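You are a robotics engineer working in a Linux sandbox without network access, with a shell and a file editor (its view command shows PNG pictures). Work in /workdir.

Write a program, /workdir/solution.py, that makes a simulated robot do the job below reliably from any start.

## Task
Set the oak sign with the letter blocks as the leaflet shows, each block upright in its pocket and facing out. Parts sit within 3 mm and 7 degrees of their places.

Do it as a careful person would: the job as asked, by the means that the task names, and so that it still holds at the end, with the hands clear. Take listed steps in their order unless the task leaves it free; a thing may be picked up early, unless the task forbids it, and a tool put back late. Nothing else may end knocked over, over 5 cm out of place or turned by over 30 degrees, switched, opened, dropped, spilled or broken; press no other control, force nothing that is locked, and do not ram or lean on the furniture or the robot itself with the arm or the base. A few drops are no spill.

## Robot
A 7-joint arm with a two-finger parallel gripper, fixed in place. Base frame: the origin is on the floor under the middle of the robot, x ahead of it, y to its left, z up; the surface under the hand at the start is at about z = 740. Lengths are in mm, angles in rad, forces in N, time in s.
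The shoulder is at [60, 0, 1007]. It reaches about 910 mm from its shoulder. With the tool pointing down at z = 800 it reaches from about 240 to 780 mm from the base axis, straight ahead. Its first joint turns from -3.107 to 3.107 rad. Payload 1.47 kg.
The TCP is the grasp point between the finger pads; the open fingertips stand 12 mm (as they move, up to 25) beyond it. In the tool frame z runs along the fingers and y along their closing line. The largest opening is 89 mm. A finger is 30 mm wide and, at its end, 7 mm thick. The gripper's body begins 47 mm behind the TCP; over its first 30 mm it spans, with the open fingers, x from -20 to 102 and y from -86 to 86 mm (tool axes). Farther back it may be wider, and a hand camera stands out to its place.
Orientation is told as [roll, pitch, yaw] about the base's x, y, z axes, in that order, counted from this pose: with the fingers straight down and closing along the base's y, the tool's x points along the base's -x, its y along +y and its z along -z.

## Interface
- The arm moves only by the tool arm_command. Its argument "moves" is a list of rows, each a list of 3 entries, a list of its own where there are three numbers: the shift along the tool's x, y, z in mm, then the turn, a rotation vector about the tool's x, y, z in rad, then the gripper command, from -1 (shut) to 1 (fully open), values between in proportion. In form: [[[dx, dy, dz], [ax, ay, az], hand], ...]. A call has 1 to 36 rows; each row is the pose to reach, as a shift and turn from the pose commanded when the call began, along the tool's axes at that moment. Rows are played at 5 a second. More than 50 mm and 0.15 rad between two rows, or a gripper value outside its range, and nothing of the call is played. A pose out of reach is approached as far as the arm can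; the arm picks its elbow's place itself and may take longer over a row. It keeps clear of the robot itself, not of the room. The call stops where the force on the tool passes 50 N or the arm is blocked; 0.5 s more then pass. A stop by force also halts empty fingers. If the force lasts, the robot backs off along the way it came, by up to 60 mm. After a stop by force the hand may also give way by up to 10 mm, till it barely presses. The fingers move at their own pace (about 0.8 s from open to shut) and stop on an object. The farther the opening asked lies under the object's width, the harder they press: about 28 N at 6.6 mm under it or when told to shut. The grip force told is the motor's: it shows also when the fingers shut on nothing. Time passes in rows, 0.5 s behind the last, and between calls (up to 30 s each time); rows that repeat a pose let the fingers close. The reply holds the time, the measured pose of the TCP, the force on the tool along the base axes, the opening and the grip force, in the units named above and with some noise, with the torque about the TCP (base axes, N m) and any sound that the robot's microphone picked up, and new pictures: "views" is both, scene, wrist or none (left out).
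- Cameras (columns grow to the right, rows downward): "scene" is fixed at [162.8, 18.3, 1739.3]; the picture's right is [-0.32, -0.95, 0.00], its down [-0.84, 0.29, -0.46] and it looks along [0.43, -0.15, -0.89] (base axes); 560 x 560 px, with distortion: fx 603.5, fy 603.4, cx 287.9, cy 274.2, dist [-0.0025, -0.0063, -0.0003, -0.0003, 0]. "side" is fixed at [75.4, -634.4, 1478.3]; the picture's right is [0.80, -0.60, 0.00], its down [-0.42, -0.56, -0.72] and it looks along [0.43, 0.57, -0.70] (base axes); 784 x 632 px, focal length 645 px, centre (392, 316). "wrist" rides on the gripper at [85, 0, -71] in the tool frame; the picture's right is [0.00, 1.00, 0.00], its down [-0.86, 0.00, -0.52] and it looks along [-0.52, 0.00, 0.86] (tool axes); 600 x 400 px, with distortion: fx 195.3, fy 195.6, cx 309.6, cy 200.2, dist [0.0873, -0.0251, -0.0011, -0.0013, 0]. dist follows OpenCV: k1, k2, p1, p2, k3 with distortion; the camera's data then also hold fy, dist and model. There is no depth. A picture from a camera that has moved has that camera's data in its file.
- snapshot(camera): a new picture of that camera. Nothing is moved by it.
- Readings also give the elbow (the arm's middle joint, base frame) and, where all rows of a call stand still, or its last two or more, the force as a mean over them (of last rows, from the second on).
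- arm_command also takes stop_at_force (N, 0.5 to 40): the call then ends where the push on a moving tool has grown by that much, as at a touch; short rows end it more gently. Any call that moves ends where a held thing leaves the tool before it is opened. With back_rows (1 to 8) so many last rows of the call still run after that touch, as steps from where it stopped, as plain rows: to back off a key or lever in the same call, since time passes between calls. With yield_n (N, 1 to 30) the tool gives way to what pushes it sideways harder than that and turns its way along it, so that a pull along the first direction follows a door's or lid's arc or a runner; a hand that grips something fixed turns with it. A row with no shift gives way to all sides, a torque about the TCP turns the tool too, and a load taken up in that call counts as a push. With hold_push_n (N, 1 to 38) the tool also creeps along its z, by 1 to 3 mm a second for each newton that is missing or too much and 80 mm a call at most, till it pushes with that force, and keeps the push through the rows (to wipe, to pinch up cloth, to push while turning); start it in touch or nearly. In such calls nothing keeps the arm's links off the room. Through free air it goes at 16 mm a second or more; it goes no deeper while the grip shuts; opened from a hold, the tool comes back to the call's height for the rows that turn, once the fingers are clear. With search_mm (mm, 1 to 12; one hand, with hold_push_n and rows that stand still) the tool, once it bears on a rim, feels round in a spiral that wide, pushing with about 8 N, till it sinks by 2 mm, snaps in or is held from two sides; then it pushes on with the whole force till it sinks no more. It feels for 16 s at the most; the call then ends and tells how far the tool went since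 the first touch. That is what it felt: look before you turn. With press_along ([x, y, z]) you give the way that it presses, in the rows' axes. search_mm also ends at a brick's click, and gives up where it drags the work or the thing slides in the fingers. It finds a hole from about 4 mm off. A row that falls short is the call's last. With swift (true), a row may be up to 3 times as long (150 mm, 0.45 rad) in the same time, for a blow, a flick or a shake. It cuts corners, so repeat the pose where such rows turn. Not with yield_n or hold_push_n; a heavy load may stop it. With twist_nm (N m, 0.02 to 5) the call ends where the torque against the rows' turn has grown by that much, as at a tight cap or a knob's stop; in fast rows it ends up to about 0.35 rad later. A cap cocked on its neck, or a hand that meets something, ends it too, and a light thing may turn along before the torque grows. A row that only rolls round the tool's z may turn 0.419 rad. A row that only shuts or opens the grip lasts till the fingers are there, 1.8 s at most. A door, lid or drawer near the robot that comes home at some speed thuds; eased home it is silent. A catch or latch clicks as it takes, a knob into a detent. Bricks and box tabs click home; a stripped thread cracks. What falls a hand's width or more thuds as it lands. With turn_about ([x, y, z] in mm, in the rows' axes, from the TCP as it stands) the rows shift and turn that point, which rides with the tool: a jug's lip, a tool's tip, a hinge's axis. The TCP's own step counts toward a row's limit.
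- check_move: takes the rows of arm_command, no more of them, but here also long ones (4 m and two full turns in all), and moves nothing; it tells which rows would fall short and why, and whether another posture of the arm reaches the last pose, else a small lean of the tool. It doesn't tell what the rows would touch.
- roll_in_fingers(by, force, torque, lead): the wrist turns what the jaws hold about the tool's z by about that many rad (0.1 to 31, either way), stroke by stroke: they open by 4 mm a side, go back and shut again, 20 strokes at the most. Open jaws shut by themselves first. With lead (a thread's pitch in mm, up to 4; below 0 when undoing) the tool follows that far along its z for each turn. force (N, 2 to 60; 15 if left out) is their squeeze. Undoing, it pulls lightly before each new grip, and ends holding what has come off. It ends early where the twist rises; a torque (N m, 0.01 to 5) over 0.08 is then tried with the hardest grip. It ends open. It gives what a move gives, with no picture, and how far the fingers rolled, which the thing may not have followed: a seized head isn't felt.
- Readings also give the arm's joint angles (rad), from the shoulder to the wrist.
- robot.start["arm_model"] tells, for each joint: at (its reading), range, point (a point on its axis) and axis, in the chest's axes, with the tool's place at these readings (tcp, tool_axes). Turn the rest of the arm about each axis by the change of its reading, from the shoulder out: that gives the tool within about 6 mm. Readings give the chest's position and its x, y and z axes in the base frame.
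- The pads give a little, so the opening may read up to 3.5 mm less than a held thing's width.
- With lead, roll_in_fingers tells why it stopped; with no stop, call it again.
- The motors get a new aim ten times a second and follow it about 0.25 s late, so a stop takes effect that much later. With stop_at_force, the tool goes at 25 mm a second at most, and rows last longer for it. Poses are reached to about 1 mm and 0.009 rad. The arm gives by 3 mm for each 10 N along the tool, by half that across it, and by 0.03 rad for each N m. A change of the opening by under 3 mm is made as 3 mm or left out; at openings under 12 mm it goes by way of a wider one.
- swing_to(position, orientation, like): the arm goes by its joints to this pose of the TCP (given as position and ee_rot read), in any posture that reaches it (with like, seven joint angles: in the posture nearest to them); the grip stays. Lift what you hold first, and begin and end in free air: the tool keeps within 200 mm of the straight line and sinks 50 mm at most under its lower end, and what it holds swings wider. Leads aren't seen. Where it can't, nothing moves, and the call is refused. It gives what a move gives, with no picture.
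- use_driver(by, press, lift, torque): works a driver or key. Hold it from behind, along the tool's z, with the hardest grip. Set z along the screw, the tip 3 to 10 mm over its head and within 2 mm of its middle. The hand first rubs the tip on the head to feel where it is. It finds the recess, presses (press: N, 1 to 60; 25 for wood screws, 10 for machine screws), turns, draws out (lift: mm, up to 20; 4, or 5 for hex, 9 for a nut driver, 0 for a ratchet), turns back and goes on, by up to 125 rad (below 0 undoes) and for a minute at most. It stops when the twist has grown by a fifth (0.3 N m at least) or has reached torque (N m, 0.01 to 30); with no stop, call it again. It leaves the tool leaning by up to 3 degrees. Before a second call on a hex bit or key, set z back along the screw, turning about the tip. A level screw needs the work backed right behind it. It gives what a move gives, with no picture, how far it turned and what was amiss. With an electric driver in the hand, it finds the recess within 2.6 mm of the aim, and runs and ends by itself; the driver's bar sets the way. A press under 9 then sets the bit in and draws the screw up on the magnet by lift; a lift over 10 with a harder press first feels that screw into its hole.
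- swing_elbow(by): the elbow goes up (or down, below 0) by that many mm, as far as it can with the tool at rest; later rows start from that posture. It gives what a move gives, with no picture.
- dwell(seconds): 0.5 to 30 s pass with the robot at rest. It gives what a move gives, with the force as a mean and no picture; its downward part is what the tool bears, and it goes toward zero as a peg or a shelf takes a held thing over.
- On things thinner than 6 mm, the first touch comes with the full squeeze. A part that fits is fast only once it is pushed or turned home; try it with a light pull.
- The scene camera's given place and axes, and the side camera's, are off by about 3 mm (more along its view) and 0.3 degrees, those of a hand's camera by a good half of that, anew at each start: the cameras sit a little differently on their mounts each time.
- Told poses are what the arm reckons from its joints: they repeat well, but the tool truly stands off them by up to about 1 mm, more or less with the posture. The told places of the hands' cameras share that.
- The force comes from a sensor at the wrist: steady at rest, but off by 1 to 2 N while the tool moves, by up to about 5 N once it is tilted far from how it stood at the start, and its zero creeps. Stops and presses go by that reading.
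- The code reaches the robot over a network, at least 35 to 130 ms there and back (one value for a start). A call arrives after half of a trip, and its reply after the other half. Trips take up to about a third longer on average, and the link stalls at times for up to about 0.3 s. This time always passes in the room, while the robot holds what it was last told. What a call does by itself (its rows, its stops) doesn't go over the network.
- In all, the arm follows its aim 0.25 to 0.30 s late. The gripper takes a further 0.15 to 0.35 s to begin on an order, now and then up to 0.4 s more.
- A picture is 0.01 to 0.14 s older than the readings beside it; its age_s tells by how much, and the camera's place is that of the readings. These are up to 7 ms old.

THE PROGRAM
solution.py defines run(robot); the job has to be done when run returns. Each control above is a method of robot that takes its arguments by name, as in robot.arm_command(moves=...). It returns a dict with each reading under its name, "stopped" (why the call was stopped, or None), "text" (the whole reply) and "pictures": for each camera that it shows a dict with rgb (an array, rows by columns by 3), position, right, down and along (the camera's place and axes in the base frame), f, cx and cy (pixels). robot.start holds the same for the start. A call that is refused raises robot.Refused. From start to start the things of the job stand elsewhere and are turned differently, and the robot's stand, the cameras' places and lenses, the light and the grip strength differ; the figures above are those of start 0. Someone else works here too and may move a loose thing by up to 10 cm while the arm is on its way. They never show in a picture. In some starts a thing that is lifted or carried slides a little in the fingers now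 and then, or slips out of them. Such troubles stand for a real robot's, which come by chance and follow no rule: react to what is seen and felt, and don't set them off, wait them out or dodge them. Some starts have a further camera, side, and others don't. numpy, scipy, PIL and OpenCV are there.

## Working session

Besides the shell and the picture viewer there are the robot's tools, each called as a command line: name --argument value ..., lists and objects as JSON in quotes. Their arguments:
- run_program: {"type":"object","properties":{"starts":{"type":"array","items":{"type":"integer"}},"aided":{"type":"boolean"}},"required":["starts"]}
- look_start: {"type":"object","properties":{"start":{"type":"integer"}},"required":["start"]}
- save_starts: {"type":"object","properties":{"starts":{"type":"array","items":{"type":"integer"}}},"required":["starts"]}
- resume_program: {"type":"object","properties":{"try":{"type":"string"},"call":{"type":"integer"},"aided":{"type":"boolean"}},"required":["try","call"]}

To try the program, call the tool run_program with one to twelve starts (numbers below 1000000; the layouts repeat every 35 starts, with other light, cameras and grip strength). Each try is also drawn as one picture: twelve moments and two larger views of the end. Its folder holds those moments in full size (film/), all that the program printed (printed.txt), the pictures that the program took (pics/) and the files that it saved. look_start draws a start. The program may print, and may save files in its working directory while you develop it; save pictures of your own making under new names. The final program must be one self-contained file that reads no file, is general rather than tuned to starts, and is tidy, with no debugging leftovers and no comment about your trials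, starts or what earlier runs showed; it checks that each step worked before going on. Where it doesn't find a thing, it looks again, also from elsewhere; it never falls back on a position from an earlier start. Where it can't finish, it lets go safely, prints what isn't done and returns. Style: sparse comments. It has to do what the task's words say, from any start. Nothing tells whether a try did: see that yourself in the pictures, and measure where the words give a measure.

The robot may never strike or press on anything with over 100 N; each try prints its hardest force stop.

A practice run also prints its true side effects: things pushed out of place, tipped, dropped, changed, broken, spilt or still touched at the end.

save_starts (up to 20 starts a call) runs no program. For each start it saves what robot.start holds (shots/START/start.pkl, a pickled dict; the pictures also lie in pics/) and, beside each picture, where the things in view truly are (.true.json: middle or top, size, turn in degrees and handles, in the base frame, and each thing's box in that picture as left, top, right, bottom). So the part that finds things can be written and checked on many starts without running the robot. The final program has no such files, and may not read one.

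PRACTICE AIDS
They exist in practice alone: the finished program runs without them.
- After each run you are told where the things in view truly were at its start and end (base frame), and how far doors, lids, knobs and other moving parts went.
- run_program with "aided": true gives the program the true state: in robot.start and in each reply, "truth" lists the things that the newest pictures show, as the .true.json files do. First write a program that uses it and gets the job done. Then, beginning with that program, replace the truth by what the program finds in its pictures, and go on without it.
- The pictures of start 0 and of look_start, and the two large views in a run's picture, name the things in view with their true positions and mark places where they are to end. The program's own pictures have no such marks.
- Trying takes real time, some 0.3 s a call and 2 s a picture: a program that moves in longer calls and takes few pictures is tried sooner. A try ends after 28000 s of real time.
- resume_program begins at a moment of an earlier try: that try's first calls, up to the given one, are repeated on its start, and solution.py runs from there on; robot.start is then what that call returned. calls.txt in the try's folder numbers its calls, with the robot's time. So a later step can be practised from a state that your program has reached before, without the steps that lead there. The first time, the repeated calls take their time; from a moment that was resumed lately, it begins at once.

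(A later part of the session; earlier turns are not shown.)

```bash
cd /workdir && wc -l src/* && cat src/a_geom.py src/b_model.py src/c_kin.py
```

```text
  137 src/a_geom.py
   53 src/b_model.py
   77 src/c_kin.py
  201 src/d_see.py
  204 src/e_find.py
   62 src/f_arm.py
  222 src/g_plan.py
  334 src/h_job.py
 1290 total
"""Sets letter blocks into the pockets of a two-tier oak sign, as a leaflet shows them.

Poses are 4x4 matrices in mm. A box is a pair of a pose and half sizes. Sign, leaflet and
blocks have x along the reading direction, z up, and their front towards -y.
"""
import itertools
from collections import namedtuple

import cv2
import numpy as np
from scipy import ndimage
from scipy.spatial import cKDTree
from scipy.spatial.transform import Rotation

X, Y, Z = np.eye(3)
TOOL_DOWN = np.diag([-1.0, 1.0, -1.0])
CORNERS = np.array(list(itertools.product((-1.0, 1.0), repeat=3)))


# ---------------------------------------------------------------- geometry

def shift(x=0.0, y=0.0, z=0.0):
    pose = np.eye(4)
    pose[:3, 3] = x, y, z
    return pose


def turn(vector):
    pose = np.eye(4)
    pose[:3, :3] = cv2.Rodrigues(np.asarray(vector, float))[0]
    return pose


def frame(origin, x, z):
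    """The pose with this z axis whose x axis is nearest to x."""
    z = unit(z)
    y = unit(np.cross(z, x))
    pose = shift(*origin)
    pose[:3, :3] = np.column_stack([np.cross(y, z), y, z])
    return pose


def unit(v):
    return v / np.maximum(np.linalg.norm(v, axis=-1, keepdims=True), 1e-9)


def heading(pose):
    return np.arctan2(pose[1, 0], pose[0, 0])


def inv(pose):
    return np.linalg.inv(pose)


def apply(pose, points):
    return np.asarray(points) @ pose[:3, :3].T + pose[:3, 3]


def nudge(step):
    return shift(*step[:3]) @ turn(step[3:])


def step_between(a, b):
    """Shift and rotation vector from pose a to pose b, in a's axes."""
    d = inv(a) @ b
    return np.r_[d[:3, 3], Rotation.from_matrix(d[:3, :3]).as_rotvec()]


def apart(a, b):
    step = step_between(a, b)
    return np.linalg.norm(step[:3]), np.linalg.norm(step[3:])


def line(a, b, mm, rad=0.11):
    distance, angle = apart(a, b)
    n = int(max(distance / mm, angle / rad)) + 1
    step = step_between(a, b)
    return [a @ nudge(step * (i + 1) / n) for i in range(n)]


def span(x, y, z):
    bounds = np.array([x, y, z], float)
    return shift(*bounds.mean(1)), np.abs(bounds[:, 1] - bounds[:, 0]) / 2


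def placed(pose, boxes):
    return [(pose @ at, half) for at, half in boxes]


def grown(boxes, by):
    return [(at, half + by) for at, half in boxes]


def box_distance(points, boxes):
    nearest = np.full(np.shape(points)[:-1], np.inf)
    for at, half in boxes:
        out = np.abs(apply(inv(at), points)) - half
        nearest = np.minimum(nearest, np.linalg.norm(np.maximum(out, 0), axis=-1) + np.minimum(out.max(-1), 0))
    return nearest


def ray_hits(eye, points, boxes, beyond=False):
    """Whether a box lies between the eye and each point (or anywhere on that ray)."""
    if not boxes:
        return np.zeros(len(points), bool)
    at, half = map(np.array, zip(*boxes))
    start = (eye - at[:, None, :3, 3]) @ at[:, :3, :3]
    ray = (points - eye) @ at[:, :3, :3] + 1e-9
    a, b = (-half[:, None] - start) / ray, (half[:, None] - start) / ray
    enter, leave = np.minimum(a, b).max(-1), np.maximum(a, b).min(-1)
    return ((enter < leave) & (leave > 0) & (beyond | (enter < 1))).any(0)


def clearance(poses, parts, boxes, limit=30.0):
    """For each pose, the least gap between the parts that ride on it and the boxes."""
    poses = np.asarray(poses)
    gaps = np.full(len(poses), limit)
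    if not len(poses) or not boxes:
        return gaps
    box_at, box_half = map(np.array, zip(*boxes))
    to_box = inv(box_at)
    for at, half in parts:
        part = poses @ at
        centre = np.einsum('bij,nj->nbi', to_box[:, :3], part[:, :, 3])
        n, b = np.nonzero((np.abs(centre) - box_half).max(-1) < limit + np.linalg.norm(half))
        if not len(n):
            continue
        own = (to_box[b, :3, :3] @ part[n, :3, :3]).transpose(0, 2, 1)
        other = np.broadcast_to(np.eye(3), own.shape)
        axes = np.concatenate([own, other, np.cross(own[:, :, None], other[:, None]).reshape(-1, 9, 3)], 1)
        axes = unit(axes + 1e-7)
        gap = (np.abs(axes @ centre[n, b][..., None]) - np.abs(axes) @ box_half[b][..., None])[..., 0]
        gap -= np.abs(axes @ own.transpose(0, 2, 1)) @ half
        np.minimum.at(gaps, n, gap.max(1))
    return gaps


# ---------------------------------------------------------------- shapes

TABLE_Z = 740.0
BLOCK = np.array([17.0, 9.0, 23.0])
GLYPH_RISE = 5.0
ROWS = (5, 6)  # front row, back row

POCKET_HALF = (17.6, 9.7)
POCKET_DEPTH = 11.0
POCKETS = [shift(39.0 * (i - (n - 1) / 2), y, z)
           for n, y, z in zip(ROWS, (-35.0, 35.0), (31.0, 75.0)) for i in range(n)]
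OAK = [span((-130, 130), y, (6, top)) for y, top in (((-52, 52), 20), ((-52, -18), 31), ((18, 52), 75))]
PLATE = [span((-135, 135), (-57.5, 57.5), (0, 6))]

SHEET = shift(0, -96, 6) @ turn(-X * np.pi / 6)
BARS = [(SHEET @ shift(z=v), (189.0, 11.5)) for v in (40.5, 148.5)]
TILES = [(SHEET @ shift(58.8 * (i - (n - 1) / 2), 0, v), (26.0, 40.0))
         for n, v in zip(ROWS, (90.0, 199.0)) for i in range(n)]
LEAFLET = placed(SHEET, [span((-212, 212), (-2, 60), (-8, 302)), span((-212, 212), (0, 120), (-8, 230))]) \
    + [span((-212, 212), (0, 100), (0, 110))]
BEHIND_LEAFLET = [span((-1500, 1500), (105, 400), (0, 900))]

FULL_OPENING = 89.0
CAMERA_IN_TOOL = frame([85, 0, -71], Y, np.array([-0.518, 0, 0.856]))
HAND_BACK = [span((-39, 39), (-53, 53), (-190, -90)), span((-62, -30), (-18, 18), (-117, -75)),
             span((70, 112), (-17, 17), (-100, -58)), span((30, 90), (-8, 8), (-130, -85))]


def fingertip(opening):
    """How far the fingertips stand beyond the TCP."""
    return np.sqrt(55 ** 2 - (opening / 2 - 9) ** 2) - 30


def hand_front(opening):
    """The fingers and the palm, which the wrist camera sees."""
    y, tip = opening / 2, fingertip(opening)
    finger = [span((-15, 15), (y, y + 7), (tip - 44, tip)),
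              span((-15, 15), (y + 6, y + 14), (tip - 44, tip - 10)),
              span((-15, 15), (y + 2, y + 20), (tip - 72, tip - 39)),
              span((-12, 12), (y + 2, y + 32), (tip - 72, tip - 52)),
              span((-7, 7), (45, 56 + 0.345 * opening), (-88, -37 - 0.2 * max(opening - 26, 0)))]
    return finger + placed(turn(Z * np.pi), finger) + [span((-24, 24), (-52, 52), (-90, -46))]


def hand(opening):
    return hand_front(opening) + HAND_BACK


def seat(index):
    """Where a block sits in the sign."""
    return POCKETS[index] @ shift(z=BLOCK[2] - POCKET_DEPTH)


# ---------------------------------------------------------------- kinematics

class Chain:
    """The arm's kinematics, for many postures at once. Solutions keep the elbow up."""

    SOLVED = [0, 1, 3, 4, 5]
    LEAST_ELBOW_BEND = 0.66
    MOST_ELBOW_BEND = 2.85

    def __init__(self, start):
        model = start['arm_model']
        axes = np.array(start['chest axes'], float)
        chest = frame(start['chest position'], axes[0], axes[2])
        self.at = np.array(model['at'])
        self.points = apply(chest, model['point'])
        self.axes = unit(np.array(model['axis']) @ chest[:3, :3].T)
        self.tool = tool_pose(start)
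        self.shoulder = self.points[0]
        self.low, self.high = (np.array(model['range']) + [0.2, -0.2]).T
        self.low[3], self.high[3] = self.LEAST_ELBOW_BEND, self.MOST_ELBOW_BEND
        forearm = frame(self.points[5], self.axes[5], self.axes[4])
        wrist = frame(self.points[5], self.tool[:3, 3] - self.points[5], self.axes[6])
        self.links = {4: placed(forearm, [span((-100, 100), (-42, 42), (-170, 42)), span((-55, 55), (-50, 50), (-380, -170))]),
                      5: placed(wrist, [span((-42, 116), (-44, 44), (-42, 42)), span((20, 116), (-40, 40), (0, 70))])}

    def forward(self, joints):
        """The tool's poses, and how each link has moved since the start."""
        moved = [np.eye(4)]
        for point, axis, angle in zip(self.points, self.axes, (np.atleast_2d(joints) - self.at).T):
            k = np.cross(np.eye(3), axis)
            step = np.tile(np.eye(4), (len(angle), 1, 1))
            step[:, :3, :3] += np.sin(angle)[:, None, None] * k + (1 - np.cos(angle))[:, None, None] * (k @ k)
            step[:, :3, 3] = point - step[:, :3, :3] @ point
            moved.append(moved[-1] @ step)
        return moved[-1] @ self.tool, np.stack(moved[1:], 1)

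    def solve(self, poses):
        """Joint angles for the poses, and whether each pose is reached."""
        poses = np.asarray(poses).reshape(-1, 4, 4)
        goal, along = poses[:, :3, 3], poses[:, :3, 2]
        wrist = goal - 250 * along - self.shoulder
        joints = np.tile([0, 0.2, 0, 1.7, 0, 1.2, 0], (len(poses), 1))
        joints[:, 0] = np.arctan2(wrist[:, 1], wrist[:, 0])
        reached = np.zeros(len(poses), bool)
        todo = np.arange(len(poses))
        for _ in range(30):
            tool, moved = self.forward(joints[todo])
            axes = np.einsum('nkij,kj->nki', moved[..., :3, :3], self.axes)
            points = np.einsum('nkij,kj->nki', moved[..., :3, :3], self.points) + moved[..., :3, 3]
            tip, z = tool[:, None, :3, 3], tool[:, None, :3, 2]
            error = np.c_[goal[todo] - tip[:, 0], 300 * (along[todo] - z[:, 0])]
            done = np.linalg.norm(error, axis=1) < 0.3
            reached[todo[done]] = True
            jac = np.concatenate([np.cross(axes, tip - points), 300 * np.cross(axes, z)], 2)[:, self.SOLVED]
            step = np.linalg.solve(jac @ jac.transpose(0, 2, 1) + 100 * np.eye(5), jac @ error[..., None])[..., 0]
            step /= np.maximum(1, np.abs(step).max(1, keepdims=True, initial=0) / 0.4)
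            joints[np.ix_(todo, self.SOLVED)] += step
            joints = np.clip(joints, self.low, self.high)
            todo = todo[~done]
            if not len(todo):
                break
        rest = self.forward(joints)[0][:, :3, :3].transpose(0, 2, 1) @ poses[:, :3, :3]
        joints[:, 6] = np.arctan2(rest[:, 1, 0], rest[:, 0, 0])
        return joints, reached & (np.abs(joints[:, 6]) < self.high[6]) & (np.abs(joints[:, 4]) < 2.0)

    def clearance(self, joints, boxes):
        """For each posture, the least gap between the boxes and the forearm or wrist."""
        moved = self.forward(joints)[1]
        return np.min([clearance(moved[:, joint], parts, boxes) for joint, parts in self.links.items()], 0)


def tool_pose(reading):
    pose = shift(*reading['position'])
    pose[:3, :3] = Rotation.from_euler('xyz', reading['ee_rot']).as_matrix() @ TOOL_DOWN
    return pose
```

```bash
cd /workdir && cat src/d_see.py src/e_find.py
```

```text
# ---------------------------------------------------------------- pictures

class View:
    """A wrist picture, with the boxes of the hand that stand in it."""

    def __init__(self, picture, hand_boxes, mount):
        self.told = frame(picture['position'], np.array(picture['right']), np.array(picture['along']))
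        self.pose = self.told @ mount
        self.hand = hand_boxes
        self.focal = np.array([picture['f'], picture.get('fy', picture['f'])])
        self.centre = np.array([picture['cx'], picture['cy']]) - 0.5
        self.distortion = picture.get('dist', np.zeros(5))
        rgb = cv2.GaussianBlur(np.asarray(picture['rgb'], np.float32), (0, 0), 0.6)
        bright = rgb.min(2) >= np.percentile(rgb.min(2), 75)
        self.rgb = rgb / np.maximum(np.median(rgb[bright], 0), 1)
        self.grey = self.rgb.mean(2)
        self.blueness = self.rgb[..., 2] - self.rgb[..., 0]
        self.oak = -self.blueness > 0.3 * self.grey + 0.02
        ground = cv2.morphologyEx(np.where(self.oak, 0.8, self.grey), cv2.MORPH_CLOSE, np.ones((91, 91), np.uint8))
        dark = ((self.grey < 0.55 * ground) & ~self.oak).astype(np.uint8)
        self.dark = cv2.morphologyEx(dark, cv2.MORPH_CLOSE, cv2.getStructuringElement(cv2.MORPH_ELLIPSE, (7, 7)))

    @property
    def eye(self):
        return self.pose[:3, 3]

    def project(self, points, pose=None):
        pose = self.pose if pose is None else pose
        q = (np.asarray(points) - pose[:3, 3]) @ pose[:3, :3]
        depth = np.maximum(q[..., 2], 1e-3)
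        x, y = q[..., 0] / depth, q[..., 1] / depth
        k1, k2, p1, p2, k3 = self.distortion
        r2 = np.minimum(x * x + y * y, 3.5)
        gain = 1 + r2 * (k1 + r2 * (k2 + r2 * k3))
        x, y = np.clip(x, -3, 3), np.clip(y, -3, 3)
        u = x * gain + 2 * p1 * x * y + p2 * (r2 + 2 * x * x)
        v = y * gain + 2 * p2 * x * y + p1 * (r2 + 2 * y * y)
        return np.stack([u, v], -1) * self.focal + self.centre

    def sees(self, points, boxes=(), margin=2.0):
        pixels = self.project(points)
        seen = ((pixels > 4) & (pixels < np.array(self.grey.shape[::-1]) - 5)).all(-1)
        seen[seen] = ~ray_hits(self.eye, points[seen], grown(self.hand, margin) + list(boxes))
        return seen

    def covered(self, boxes):
        """The pixels on which the boxes fall."""
        mask = np.zeros(self.grey.shape, np.uint8)
        for at, half in boxes:
            counts = np.ceil(half / 25).astype(int)
            for cell in np.ndindex(*counts):
                corners = apply(at, (2 * np.array(cell) + 1 + CORNERS) * half / counts - half)
                if ((corners - self.eye) @ self.pose[:3, 2] > 1).all():
                    cv2.fillConvexPoly(mask, cv2.convexHull(np.rint(self.project(corners)).astype(np.int32)), 1)
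        return mask > 0

    def at(self, image, points):
        return sample(image, self.project(points))

    def sharpness(self, plane):
        """Pixels per mm on the x-z plane of a pose, in the worst direction; 0 from behind."""
        if (self.eye - plane[:3, 3]) @ plane[:3, 1] > 0:
            return 0.0
        pixels = self.project(apply(plane, [0 * X, X, Z]))
        return np.linalg.svd(pixels[1:] - pixels[0], compute_uv=False)[1]


def sample(image, pixels):
    return ndimage.map_coordinates(image.astype(np.float32), np.moveaxis(pixels[..., ::-1], -1, 0), order=1)


def raster(plane, half, step):
    """Points on the x-z plane of a pose, laid out like a picture of it."""
    x, z = np.meshgrid(np.arange(-half[0], half[0] + 1e-3, step), np.arange(half[1], -half[1] - 1e-3, -step))
    return apply(plane, np.stack([x, 0 * x, z], -1))


# ---------------------------------------------------------------- fitting shapes to edges
# An edge sample is three rows: its point, the way the edge runs, and the way the picture's value rises.

def edge(pose, middle, axis, half, rising, spacing):
    n = max(2, int(2 * half / spacing))
    points = middle + np.outer(np.linspace(2 - half, half - 2, n), axis)
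    rotation = pose[:3, :3]
    return np.stack(np.broadcast_arrays(apply(pose, points), rotation @ axis, rotation @ rising), 1)


def silhouette(box, eye, spacing):
    at, half = box
    local, axes = apply(inv(at), eye), np.eye(3)
    found = [np.zeros((0, 3, 3))]
    for (i, j, k), a, b in itertools.product(((0, 1, 2), (1, 2, 0), (2, 0, 1)), (-1, 1), (-1, 1)):
        if (a * local[i] > half[i]) != (b * local[j] > half[j]):
            out = a * axes[i] + b * axes[j]
            found.append(edge(at, out * half, axes[k], half[k], out, spacing))
    return np.concatenate(found)


def border(pose, half, axes, spacing):
    return np.concatenate([edge(pose, side * half[i] * axes[i], axes[1 - i], half[1 - i], side * axes[i], spacing)
                           for i in (0, 1) for side in (-1, 1)])


def block_edges(solid, dark):
    """A block's outline, save where it is hidden or has something dark behind it."""
    def edges(view, pose):
        e = silhouette((pose, BLOCK), view.eye, 3.0)
        shown = view.sees(e[:, 0], solid) & ~ray_hits(view.eye, e[:, 0], grown(dark, 3) + grown(view.hand, 1.5), True)
        return [(e[shown], view.grey, 0.025, True)]
    return edges


def sign_edges(beside, riding):
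    """The pockets' rims and the oak's outline, save where boxes beside the sign or riding on it hide them."""
    def edges(view, pose):
        others = grown(beside + placed(pose, riding), 2.5)
        oak = grown(placed(pose, OAK), -0.5)
        rims = np.concatenate([border(pose @ pocket, POCKET_HALF, (X, Y), 4.0) for pocket in POCKETS])
        outer = np.concatenate([silhouette(box, view.eye, 6.0) for box in placed(pose, OAK)])
        free = view.sees(outer[:, 0], others) & ~ray_hits(view.eye, outer[:, 0], oak, True)
        return [(rims[view.sees(rims[:, 0], others + oak)], view.grey, 0.012, False),
                (outer[free], view.blueness, 0.012, False)]
    return edges


def leaflet_edges(view, pose):
    e = np.concatenate([border(pose @ at, half, (X, Z), 12.0) for at, half in TILES])
    return [(e[view.sees(e[:, 0])], view.grey, 0.03, False)]


def find_edges(view, samples, image, least_slope, skip_print, reach):
    """The steepest rise within reach pixels across each sample: its pixel, normal and whether there is one."""
    points, runs, rises = samples.transpose(1, 0, 2)
    pixels = view.project(points)
    normals = unit((view.project(points + 0.1 * runs) - pixels)[:, ::-1] * [1, -1])
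    normals *= np.sign(((view.project(points + 0.1 * rises) - pixels) * normals).sum(1))[:, None]
    steps = np.arange(-reach - 2, reach + 2.1, 0.5)
    profile = sample(image, pixels[:, None] + steps[:, None] * normals[:, None])
    if skip_print:
        profile = np.minimum.accumulate(profile[:, ::-1], 1)[:, ::-1]
    slope = 2 * ndimage.gaussian_filter1d(profile, 1.4, axis=1, order=1, mode='nearest')
    peak = slope[:, 4:-4].argmax(1) + 4
    before, top, after = (slope[np.arange(len(peak)), peak + k] for k in (-1, 0, 1))
    offset = steps[peak] + 0.25 * (after - before) / np.maximum(2 * top - before - after, 1e-6)
    return pixels + offset[:, None] * normals, normals, (top > least_slope) & (top >= np.maximum(before, after))


ON_TABLE = (15, 15, 0.7, 0, 0, 0.5)
ANY_WAY = (15, 15, 15, 0.5, 0.5, 0.5)
MOUNT_PLAY = (2, 2, 2, 0.004, 0.004, 0.004)


class Fit:
    """Moves a shape, and if asked the camera on its mount, until its edges lie on those in the views.

    play holds the expected errors along and about the given axes (else the base's).
    support is the share of the visible edge samples that the pictures bear out.
    """

    def __init__(self, views, pose, edges, play, reaches, axes=None, mount=None, tolerance=1.0):
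        pivot = shift(*pose[:3, 3])
        if axes is not None:
            pivot[:3, :3] = axes[:3, :3]
        rest = inv(pivot) @ pose
        scale = np.r_[play, MOUNT_PLAY if mount is not None else ()]

        def state(x):
            x = x * scale
            return pivot @ nudge(x[:6]) @ rest, None if mount is None else mount @ nudge(x[6:])

        def misses(x):
            at, camera = state(x)
            return np.concatenate([np.zeros(0)] + [
                ((view.project(apply(at, points), None if camera is None else view.told @ camera) - pixels) * normals).sum(1)
                for view, points, pixels, normals in matches])

        x = np.zeros(len(scale))
        self.pose, self.mount = state(x)
        for reach in reaches:
            matches, self.samples = [], 0
            for view in views:
                for samples, *search in edges(view, self.pose):
                    if len(samples):
                        pixels, normals, ok = find_edges(view, samples, *search, reach)
                        matches.append((view, apply(inv(self.pose), samples[ok, 0]), pixels[ok], normals[ok]))
                        self.samples += len(samples)
            miss = misses(x)
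            jac = np.column_stack([(misses(x + 1e-3 * e) - miss) * 1e3 for e in np.eye(len(x))])
            step = np.zeros(len(x))
            for _ in range(8):
                weighted = jac.T / (1 + ((miss + jac @ step) / (0.25 * reach)) ** 2)
                step = -np.linalg.solve(weighted @ jac + np.eye(len(x)), weighted @ miss + x)
            x = x + step
            self.pose, self.mount = state(x)
            if mount is not None:
                for view in views:
                    view.pose = view.told @ self.mount
        self.misses = misses(x)
        self.support = (np.abs(self.misses) < tolerance).sum() / max(self.samples, 1)


# ---------------------------------------------------------------- finding things

CELL = 5.0
GROUND = np.stack(np.meshgrid(np.arange(-100, 1100, CELL), np.arange(-1000, 1000, CELL), 0.0, indexing='ij'), -1)[:, :, 0]
RESTING = [np.eye(4), turn(Y * np.pi / 2), turn(X * np.pi / 2)]  # on its foot, on a side, flat
FLIPS = [np.eye(4), turn(Y * np.pi), turn(Z * np.pi), turn(X * np.pi)]


def half_height(pose):
    return np.abs(pose[2, :3]) @ BLOCK


def oak_map(views, z):
    """At one height: near 1 where all views see oak, -1 where one sees something else."""
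    points = GROUND + z * Z
    yes, no = np.zeros((2,) + points.shape[:2], np.float32)
    for view in views:
        seen, oak = view.at(~view.covered(view.hand), points) > 0.9, view.at(view.oak, points) > 0.3
        yes += seen & oak
        no += seen & ~oak & (view.at(view.dark, points) < 0.1)
    return np.clip((yes - 2 * no) / (yes + no + 0.5), -1, 1)


def match_footprint(layers, z):
    """The upright pose at which rectangles (x, y, half x, half y, weight) best agree with their maps."""
    r = np.arange(-42, 43) * CELL
    offsets = np.stack(np.meshgrid(r, r, 0.0, indexing='ij'), -1)[:, :, 0]
    best, best_pose = -np.inf, None
    for yaw in np.radians(np.arange(0, 360, 4)):
        local = apply(turn(-Z * yaw), offsets)
        score = 0
        for image, rectangles in layers:
            kernel = sum(weight * (np.abs(local[..., 0] - x) < hx) * (np.abs(local[..., 1] - y) < hy)
                         for x, y, hx, hy, weight in rectangles)
            score = score + cv2.filter2D(image, -1, kernel.astype(np.float32), borderType=cv2.BORDER_CONSTANT)
        cell = np.unravel_index(score.argmax(), score.shape)
        if score[cell] > best:
            best, best_pose = score[cell], shift(*GROUND[cell] + z * Z) @ turn(Z * yaw)
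    return best_pose


def best_pose(fits, least_support):
    good = [fit for fit in fits if fit.support > least_support and fit.samples > 100]
    return max(good, key=lambda fit: fit.support).pose if good else None


def find_sign(views, table, riding):
    rough = match_footprint([(oak_map(views, table + 18) + 1, [(0, 0, 130, 52, 2), (0, 0, 150, 72, -1)]),
                             (oak_map(views, table + 70) + 1, [(0, 35, 130, 17, 2), (0, 35, 150, 37, -1)])], table)
    fits = [Fit(views, rough @ flip, sign_edges([], riding), (15, 15, 2, 0, 0, 0.2), (8, 5, 3, 2, 2), tolerance=1.3)
            for flip in FLIPS[::2]]
    return best_pose(fits, 0.6)


def find_leaflet(views, sign):
    """Tries each oak-coloured stripe of the right length as a bar of the leaflet."""
    fits = []
    for view, (bar, half) in itertools.product(views, BARS):
        oak = view.oak & ~view.covered(grown(placed(sign, OAK), 8))
        labels, count = ndimage.label(view.at(oak, GROUND + (sign[2, 3] + bar[2, 3]) * Z) > 0.5, np.ones((3, 3)))
        for label in range(1, count + 1):
            points = GROUND[labels == label]
            along = np.linalg.svd(points - points.mean(0), full_matrices=False)[2][0]
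            along *= np.sign(np.cross(along, points.mean(0))[2])
            extent = (points - points.mean(0)) @ along
            if abs(np.ptp(extent) - 2 * half[0]) < 35:
                middle = points.mean(0) + along * (extent.max() + extent.min()) / 2 + sign[2, 3] * Z
                fits.append(Fit(views, frame(middle, along, Z) @ shift(y=-bar[1, 3]), leaflet_edges,
                                (15, 15, 3, 0, 0, 0.2), (8, 5, 3, 2), tolerance=1.5))
    return best_pose(fits, 0.55)


def find_bare_table(views, sign):
    """Ground cells that have the table's colour in all views, well away from its edge."""
    points = GROUND + sign[2, 3] * Z
    colours = np.full((len(views),) + points.shape, np.nan, np.float32)
    for colour, view in zip(colours, views):
        seen = view.at(~view.covered(grown(view.hand, 3)), points) > 0.9
        colour[seen] = np.stack([view.at(view.rgb[..., i], points[seen]) for i in range(3)], -1)
        colour[view.at(ndimage.binary_dilation(view.oak | (view.dark > 0), iterations=3), points) > 0] = np.nan
    grey = colours.mean(-1)
    tint = colours / np.maximum(grey[..., None], 0.01)
    usual = np.nanmedian(tint[:, box_distance(points, placed(sign, PLATE)) < 70].reshape(-1, 3), 0)
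    like = (np.abs(tint - usual).max(-1) < 0.03) & (grey > 0.5)
    bare = like.sum(0) > 0.7 * np.isfinite(grey).sum(0)
    return ndimage.distance_transform_edt(ndimage.binary_fill_holes(ndimage.binary_opening(bare, iterations=2))) * CELL > 70


def dark_space(views, table, solid, dark):
    """Points that are dark in every view of them, and that no known thing accounts for."""
    reach = np.hypot(GROUND[..., 0], GROUND[..., 1])
    points = (GROUND[(reach > 220) & (reach < 1000)][:, None] + np.outer(table + np.arange(6, 140, CELL), Z)).reshape(-1, 3)
    votes = np.zeros(len(points))
    for view in views:
        hidden = view.covered(grown(view.hand, 2))
        light = ~ndimage.binary_dilation(view.dark) & ~hidden
        new = (view.dark > 0) & ~hidden & ~view.covered(grown(dark, 3))
        value = view.at(new.astype(np.float32) - light, points)
        ruled_out = value < -0.5
        doubt = ruled_out & (view.at(view.covered(solid), points) > 0)
        ruled_out[doubt] = ~ray_hits(view.eye, points[doubt], solid)
        points, votes = points[~ruled_out], (votes + (value > 0.5))[~ruled_out]
    points = points[votes >= 2]
    points = points[box_distance(points, solid + dark) > 2]
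    votes = sum(view.sees(points, solid) & (view.at(view.dark, points) > 0.5) for view in views)
    return points[votes >= 2]


def darkness(views, pose, solid):
    """The dark share of the views just inside a block's outline, and just outside it."""
    inside, outside = [[0.0]], [[0.0]]
    for view in views:
        for shares, margin in ((inside, -2.5), (outside, 4.0)):
            points = silhouette((pose, BLOCK + margin), view.eye, 6.0)[:, 0]
            shares.append(view.at(view.dark, points[view.sees(points, solid)]))
    return np.concatenate(inside).mean(), np.concatenate(outside).mean()


def fit_block(views, centre, table, solid, dark):
    """The best pose of a block near a point, resting on the table if that fits."""
    near = [box for box in solid if box_distance(centre, [box]) < 200]
    edges = block_edges(near, [box for box in dark if box_distance(centre, [box]) < 200])
    views = sorted((v for v in views if v.sees(centre + 8 * CORNERS, near).any()),
                   key=lambda v: np.linalg.norm(v.eye - centre))[:5]

    def best_of(guesses, play, count):
        guesses = sorted(guesses, key=lambda pose: -np.subtract(*darkness(views, pose, near)))
        fits = [Fit(views, pose, edges, play, (7, 4, 3, 2, 2)) for pose in guesses[:count]]
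        rated = [(fit.support * darkness(views, fit.pose, near)[0] * min(fit.samples / 30, 1), fit.pose) for fit in fits
                 if clearance([fit.pose], [(np.eye(4), BLOCK)], [span((-2e3, 2e3), (-2e3, 2e3), (0, table))])[0] > -4]
        return max(rated, key=lambda pair: pair[0], default=(0.0, None))

    def resting(rest):
        return [shift(*centre[:2], table + half_height(rest)) @ turn(Z * yaw) @ rest for yaw in np.arange(6) * np.pi / 6]

    best = best_of(resting(RESTING[0]), ON_TABLE, 2)
    if best[0] < 0.8:
        best = max([best] + [best_of(resting(rest), ON_TABLE, 4) for rest in RESTING], key=lambda pair: pair[0])
    if best[0] < 0.75 and box_distance(centre, near + dark) < 35:
        turns = Rotation.random(60, random_state=0).as_rotvec()
        askew = best_of([shift(*centre) @ turn(vector) for vector in turns], ANY_WAY, 12)
        if askew[0] > max(best[0] + 0.1, 0.6) and clearance([askew[1]], [(np.eye(4), BLOCK)], near + dark)[0] < 5:
            best = askew
    return best


def find_blocks(views, table, solid, dark, around=None):
    """Poses of the blocks that stand in the views besides the known things."""
    points, found = dark_space(views, table, solid, dark), []
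    if around is not None:
        points = points[np.linalg.norm(points - around, axis=1) < 70]
    for _ in range(30):
        if len(points) < 25:
            break
        tree = cKDTree(points)
        crowd = tree.query_ball_point(points, 22, return_length=True)
        if crowd.max() < 25:
            break
        centre = points[tree.query_ball_point(points[crowd.argmax()], 27)].mean(0)
        others = [(pose, BLOCK) for pose in found]
        rating, pose = fit_block(views, centre, table, solid + others, dark + others)
        if rating > 0.5 and clearance([pose], [(np.eye(4), BLOCK)], dark + others)[0] > -4:
            found.append(pose)
            points = points[box_distance(points, [(pose, BLOCK)]) > 4]
            known = grown([(at, BLOCK) for at in found], 3)
            points = points[sum(view.sees(points, solid) & ~ray_hits(view.eye, points, known, True) for view in views) >= 1]
            points = points[np.linalg.norm(points - centre, axis=1) > 8]
        else:
            points = points[np.linalg.norm(points - centre, axis=1) > 27]
    return found


# ---------------------------------------------------------------- reading glyphs

def read_tiles(view, leaflet):
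    """The glyph of each leaflet tile, at several sizes that it may have on a block."""
    glyphs = []
    for at, half in TILES:
        sizes = []
        for scale in (1.65, 1.8, 1.95, 2.1):
            local = raster(np.eye(4), (16 * scale, 32 * scale), 0.5 * scale)
            ink = view.at(view.grey, apply(leaflet @ at, local))
            inside = (np.abs(local[..., 0]) < half[0] - 4) & (np.abs(local[..., 2]) < half[1] - 5)
            sizes.append(cv2.GaussianBlur(np.maximum(ink - np.percentile(ink[inside], 25), 0) * inside, (0, 0), 1.5))
        glyphs.append(sizes)
    return glyphs


def face_of(pose):
    return pose @ shift(y=-BLOCK[1])


def read_face(view, pose, glyphs):
    """How well a block's front matches each glyph, upright and upside down; None if it is blank."""
    patch = cv2.GaussianBlur(view.at(view.grey, raster(face_of(pose), (13.5, 19.5), 0.5)), (0, 0), 1.2)
    inner = patch[4:-4, 4:-4]
    ground = np.percentile(inner, 30)
    if inner.max() < 1.5 * ground + 0.04:
        return None
    top = int(2 * (32 - 19.5 + GLYPH_RISE))
    return np.array([[max(cv2.matchTemplate(size[top - 6:top + 85], seen, cv2.TM_CCOEFF_NORMED).max() for size in sizes)
                      for sizes in glyphs] for seen in (patch, patch[::-1, ::-1].copy())])
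```

```bash
cd /workdir && cat src/f_arm.py src/g_plan.py
```

```text
# ---------------------------------------------------------------- moving

class Surprise(Exception):
    """Things are not as they were believed to be."""


class Arm:
    ROWS_PER_CALL = 24

    def __init__(self, robot):
        self.robot = robot
        self.chain = Chain(robot.start)
        self.reading = robot.start
        self.aim = self.pose
        self.asked_opening = FULL_OPENING

    @property
    def pose(self):
        return tool_pose(self.reading)

    @property
    def joints(self):
        return np.array(self.reading['joint angles'])

    @property
    def opening(self):
        return float(np.clip(self.reading['grip_width'], 0, FULL_OPENING))

    def play(self, poses, **options):
        """Goes through the poses, one to a row. Returns why it stopped early, if it did."""
        grip = 2 * float(self.asked_opening) / FULL_OPENING - 1
        for first in range(0, len(poses), self.ROWS_PER_CALL):
            part = poses[first:first + self.ROWS_PER_CALL]
            steps = [step_between(self.aim, pose).tolist() for pose in part]
            self.reading = self.robot.arm_command(moves=[[s[:3], s[3:], grip] for s in steps], **options)
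            self.aim = self.pose if self.reading['stopped'] or 'hold_push_n' in options else part[-1]
            if self.reading['stopped']:
                break
        return self.reading['stopped']

    def follow(self, corners, mm=35.0, **options):
        poses = []
        for a, b in zip([self.aim] + list(corners), corners):
            poses += line(a, b, mm)
        return self.play(poses, **options)

    def set_opening(self, opening):
        self.asked_opening = opening
        self.play([self.aim])

    def swing(self, pose):
        """Goes by the joints to the elbow-up posture of a pose; False if it can't."""
        angles = Rotation.from_matrix(pose[:3, :3] @ TOOL_DOWN).as_euler('xyz')
        try:
            self.reading = self.robot.swing_to(position=pose[:3, 3].tolist(), orientation=angles.tolist(),
                                               like=self.chain.solve(pose)[0][0].tolist())
        except self.robot.Refused:
            return False
        self.aim = self.pose if self.reading['stopped'] else pose
        return not self.reading['stopped']


# ---------------------------------------------------------------- planning

Grasp = namedtuple('Grasp', 'tool width opening cost')  # tool: the tool's pose in the block's frame

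HOVER = 50.0
RELEASE_GAP = 8.0


class Block:
    def __init__(self, pose):
        self.pose = pose
        self.matches = None  # how well its glyph matches each tile, once read
        self.back_seen = False
        self.pocket = None
        self.setbacks = 0

    @property
    def box(self):
        return self.pose, BLOCK


def raised(poses, by):
    return shift(z=by) @ poses


def hover_for(tools):
    """Poses above and behind grasps, from which the fingers slide straight on to the block."""
    tools = np.array(tools)
    way, closing = Z - 0.7 * tools[..., :3, 2], tools[..., :3, 1]
    tools[..., :3, 3] += HOVER * unit(way - closing * (way * closing).sum(-1, keepdims=True))
    return tools


def squared(tool):
    """A tool pose in a block's frame, after the fingers have turned the block square and centred it."""
    closing = tool[:3, 1]
    axis = np.abs(closing).argmax()
    square = np.eye(3)[axis] * np.sign(closing[axis])
    tool = turn(unit(np.cross(closing, square)) * np.arccos(min(closing @ square, 1))) @ tool
    tool[axis, 3] = 0
    return tool


def grasps_of(pose, skews=(0.0,)):
    """Ways to take a block by its faces or its sides. With a skew, the closing fingers turn it square."""
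    pad = np.array([[x, 0, -z] for x in np.linspace(-13, 13, 7) for z in np.linspace(1.5, 28.5, 10)])
    found = []
    for axis, sense, skew in itertools.product(range(3), (1, -1), skews):
        if abs(pose[2, axis]) > 0.75 or (skew and axis != 1):
            continue
        closing = turn(Z * skew)[:3, :3] @ pose[:3, axis] * sense
        down = unit(closing * closing[2] - Z)
        square = frame(pose[:3, 3], np.cross(closing, down), down)
        top, width = np.abs(down @ pose[:3, :3]) @ BLOCK, 2 * BLOCK[axis]
        for tilt, sink, depth in itertools.product(np.radians(np.arange(-70, 71, 10)), (0, 9, 17), (18, 12, 6, 0)):
            if abs(tilt) < 0.2 and sink != 9:
                continue
            tips = inv(pose) @ square @ shift(z=sink - top) @ turn(Y * tilt) @ shift(z=depth)
            cover = (np.abs(apply(tips, pad)) < BLOCK).all(1).mean()
            if cover > 0.22:
                cost = 2 * (1 - cover) + abs(tilt) + 3 * abs(skew) + abs(closing[2])
                found.append(Grasp(tips @ shift(z=-fingertip(width)), width, width + 14 + 34 * abs(np.sin(skew)), cost))
    return found


def viewpoints(target, azimuths, elevations, distances, pitches=(-0.35, 0.0, 0.3)):
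    """Tool poses from which the wrist camera has a point in view."""
    mounts = [turn(Z * roll) @ turn(X * pitch) @ inv(CAMERA_IN_TOOL)
              for roll in np.arange(8) * np.pi / 4 for pitch in pitches]
    cameras = []
    for azimuth, elevation, distance in itertools.product(azimuths, elevations, distances):
        out = (turn(Z * azimuth) @ turn(-Y * elevation))[:3, 0]
        cameras.append(frame(target + distance * out, np.cross(Z, out), -out))
    tools = (np.array(cameras)[:, None] @ np.array(mounts)).reshape(-1, 4, 4)
    return tools[tools[:, 2, 2] < -0.3]


class World:
    """What is known of the things on the table, and which moves are free among them."""

    def __init__(self, chain):
        self.chain = chain
        self.sign = self.leaflet = self.bare = None
        self.table = TABLE_Z
        self.blocks = []

    def block_boxes(self, but=None):
        return [block.box for block in self.blocks if block is not but]

    def solid(self, but=None):
        return placed(self.sign, OAK) + placed(self.leaflet, LEAFLET + BEHIND_LEAFLET) + self.block_boxes(but)

    def dark(self, but=None):
        return placed(self.sign, PLATE) + placed(self.leaflet, LEAFLET) + self.block_boxes(but)

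    def obstacles(self, but=None):
        return (placed(self.sign, OAK + PLATE) + grown(placed(self.leaflet, LEAFLET + BEHIND_LEAFLET), 8)
                + [span((-2e3, 2e3), (-2e3, 2e3), (0, self.table))] + self.block_boxes(but))

    def on_table(self, pose):
        return np.abs(pose[2, :3]).max() > 0.998 and abs(pose[2, 3] - half_height(pose) - self.table) < 4

    def room(self, tools, parts, boxes, least):
        """For each tool pose, the gap that it leaves (-inf if too small or out of reach) and its joints."""
        tools = np.asarray(tools).reshape(-1, 4, 4)
        gaps, joints = clearance(tools, parts, boxes), np.zeros((len(tools), 7))
        free = gaps >= least
        if free.any():
            joints[free], reached = self.chain.solve(tools[free])
            free[free] = reached & (np.abs(joints[free, 6]) < 2.75) & (self.chain.clearance(joints[free], boxes) > 8)
        return np.where(free, gaps, -np.inf), joints

    def free_grasps(self, block, skews=(0.0,)):
        grasps, boxes, free = grasps_of(block.pose, skews), self.obstacles(block), []
        for width, opening in sorted({(g.width, g.opening) for g in grasps}):
            group = [g for g in grasps if (g.width, g.opening) == (width, opening)]
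            tools = block.pose @ np.array([g.tool for g in group])
            parts, hovers = hand(opening) + hand_front(width), hover_for(tools)
            gaps, low = self.room(tools, parts, boxes, 2.5)
            above, high = self.room(hovers, parts, boxes, 4)
            gaps = np.minimum(gaps, clearance((tools + hovers) / 2, parts, boxes))
            ok = (gaps >= 2.5) & (above > 0) & (np.abs(low - high).max(1) < 0.8)
            free += [g._replace(cost=g.cost + 0.15 * max(7 - gap, 0)) for g, gap, good in zip(group, gaps, ok) if good]
        return sorted(free, key=lambda g: g.cost)

    def sign_top(self):
        return max([self.table + 75] + [b.pose[2, 3] + BLOCK[2] for b in self.blocks if b.pocket is not None])

    def over_pocket(self, pocket):
        """Where a block is held for a last look before it goes into a pocket."""
        goal = self.sign @ seat(pocket)
        return raised(goal, max(self.sign_top() + 12 + BLOCK[2] - goal[2, 3], 40))

    def plan_setting(self, block, grasps, pockets):
        """The best grasp and pocket with which a block goes straight into the sign, or None."""
        options = [(g, p) for g in grasps for p in pockets if abs(g.tool[1, 1]) > 0.995 and g.tool[2, 2] < -0.92]
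        if not options:
            return None
        boxes, parts = self.obstacles(block), hand(2 * BLOCK[1] + RELEASE_GAP) + hand_front(2 * BLOCK[1])
        gaps = self.room([self.sign @ seat(p) @ g.tool for g, p in options], parts, boxes, 2)[0]
        above, joints = self.room([self.over_pocket(p) @ g.tool for g, p in options], parts, boxes, 5)
        twist = np.abs(joints[:, 6] - self.chain.solve([block.pose @ g.tool for g, _ in options])[0][:, 6])
        costs = np.array([g.cost for g, _ in options]) + 0.15 * np.maximum(5 - np.minimum(gaps, above), 0) + 0.02 * twist
        return options[costs.argmin()] if np.isfinite(costs.min()) else None

    def parking_spots(self, block):
        points = GROUND[self.bare][::7] + (self.table + 20) * Z
        room = box_distance(points, self.solid(block))
        reach = np.linalg.norm((points - self.chain.shoulder)[:, :2], axis=1)
        costs = (4 * np.maximum(130 - room, 0) + 2 * np.maximum(np.abs(reach - 500) - 50, 0)
                 + 0.2 * np.linalg.norm(points - block.pose[:3, 3], axis=1))
        costs[room < 45] = np.inf
        for _ in range(5):
            if np.isfinite(costs).any():
                spot = points[costs.argmin()]
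                costs[np.linalg.norm(points - spot, axis=1) < 90] = np.inf
                yield spot

    def plan_parking(self, block, grasps, anyhow=False):
        """A grasp and a pose on the bare table that bring a block nearer to standing upright within easy reach."""
        stages = [FLIPS[:1] if block.matches is not None else FLIPS[:2]]
        if anyhow or block.pose[2, 2] < -0.5 or not self.on_table(block.pose):
            stages += [[rest, rest.T] for rest in RESTING[1:]] + [FLIPS[1:2]]
        grasps = list({tuple(np.round(g.tool[:3, :3], 2).ravel() + 0): g for g in grasps[::-1]}.values())
        boxes = self.obstacles(block)
        for rests, spot in itertools.product(stages, list(self.parking_spots(block))):
            outward = np.arctan2(spot[1], spot[0] - self.chain.shoulder[0])
            goals = [(shift(*spot[:2], self.table + half_height(rest)) @ turn(Z * (outward + yaw)) @ rest, yaw)
                     for rest in rests for yaw in np.radians([35, 60, 90, 120, 145, -35, -60, -90, -120, -145])]
            options = [(g, goal, goal @ squared(g.tool)) for g in grasps for goal, _ in goals]
            options = [option for option in options if option[2][2, 2] < -0.3]
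            if not options:
                continue
            tools = np.array([tool for _, _, tool in options])
            parts = hand(max(g.width for g in grasps) + 14) + hand_front(2 * BLOCK[1])
            gaps, joints = self.room(tools, parts, boxes, 2.5)
            above = np.minimum(self.room(hover_for(tools), parts, boxes, 5)[0], self.room(raised(tools, 62), parts, boxes, 5)[0])
            twist = np.abs(joints - self.chain.solve([block.pose @ g.tool for g, _, _ in options])[0]).max(1)
            costs = (np.array([g.cost for g, _, _ in options]) + 0.15 * np.maximum(7 - np.minimum(gaps, above), 0)
                     + 0.1 * twist + 0.5 * tools[:, 2, 2])
            if np.isfinite(costs.min()):
                return options[costs.argmin()][:2]
        return None

    def best_viewpoint(self, tools, costs, points, parts, joints_now, subject=None):
        """The cheapest free tool pose from which nothing hides the points, or None."""
        gaps, joints = self.room(tools, parts, self.obstacles() + self.headroom(), 10)
        costs = costs + 0.05 * np.abs(joints - joints_now).max(1) + 0.3 * tools[:, 2, 2] + 0.01 * np.maximum(20 - gaps, 0)
        for i in np.argsort(costs)[:np.isfinite(costs).sum()]:
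            eye = (tools[i] @ CAMERA_IN_TOOL)[:3, 3]
            if not ray_hits(eye, points, self.solid(subject) + grown(placed(tools[i], parts[:-len(HAND_BACK)]), 4)).any():
                return tools[i]
        return None

    def headroom(self):
        """Space kept free in case a block has been put somewhere else."""
        return [span((-2e3, 2e3), (-2e3, 2e3), (0, self.table + 2 * BLOCK[2]))]

    def route(self, start, goal, parts, but):
        """Tool poses that rise from start and cross to a place above the goal, no higher than they need."""
        boxes = self.obstacles(but)
        near_sign = placed(self.sign, [span((-235, 235), (-160, 160), (0, self.sign_top() - self.table))])
        tight = min(clearance([start, goal], parts, boxes).min() - 1, 3)
        for level, pull in itertools.product((0, 105, 120, 135, 150, 170, 200, 250, 330), (0, 0.2, 0.5)):
            ends = []
            for pose in (start, goal):
                rise = max(self.table + level - pose[2, 3], 0)
                out = (pose[:3, 3] - self.chain.shoulder) * [1, 1, 0]
                ends.append(shift(*rise * (Z - pull * unit(out) * (np.linalg.norm(out) > 550))) @ pose)
            (first, last), reached = self.chain.solve(ends)
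            if not reached.all():
                continue
            count = int(max(np.abs(last - first).max() / 0.09, apart(*ends)[0] / 28)) + 2
            joints = np.linspace(first, last, count)
            across = [ends[0], *self.chain.forward(joints)[0][1:-1], ends[1]]
            if (clearance(across, parts, boxes + self.headroom() + near_sign).min() > 10
                    and self.chain.clearance(joints, boxes).min() > 8
                    and clearance(line(start, ends[0], 10) + line(goal, ends[1], 10), parts, boxes).min() > tight):
                return across
        return None
```

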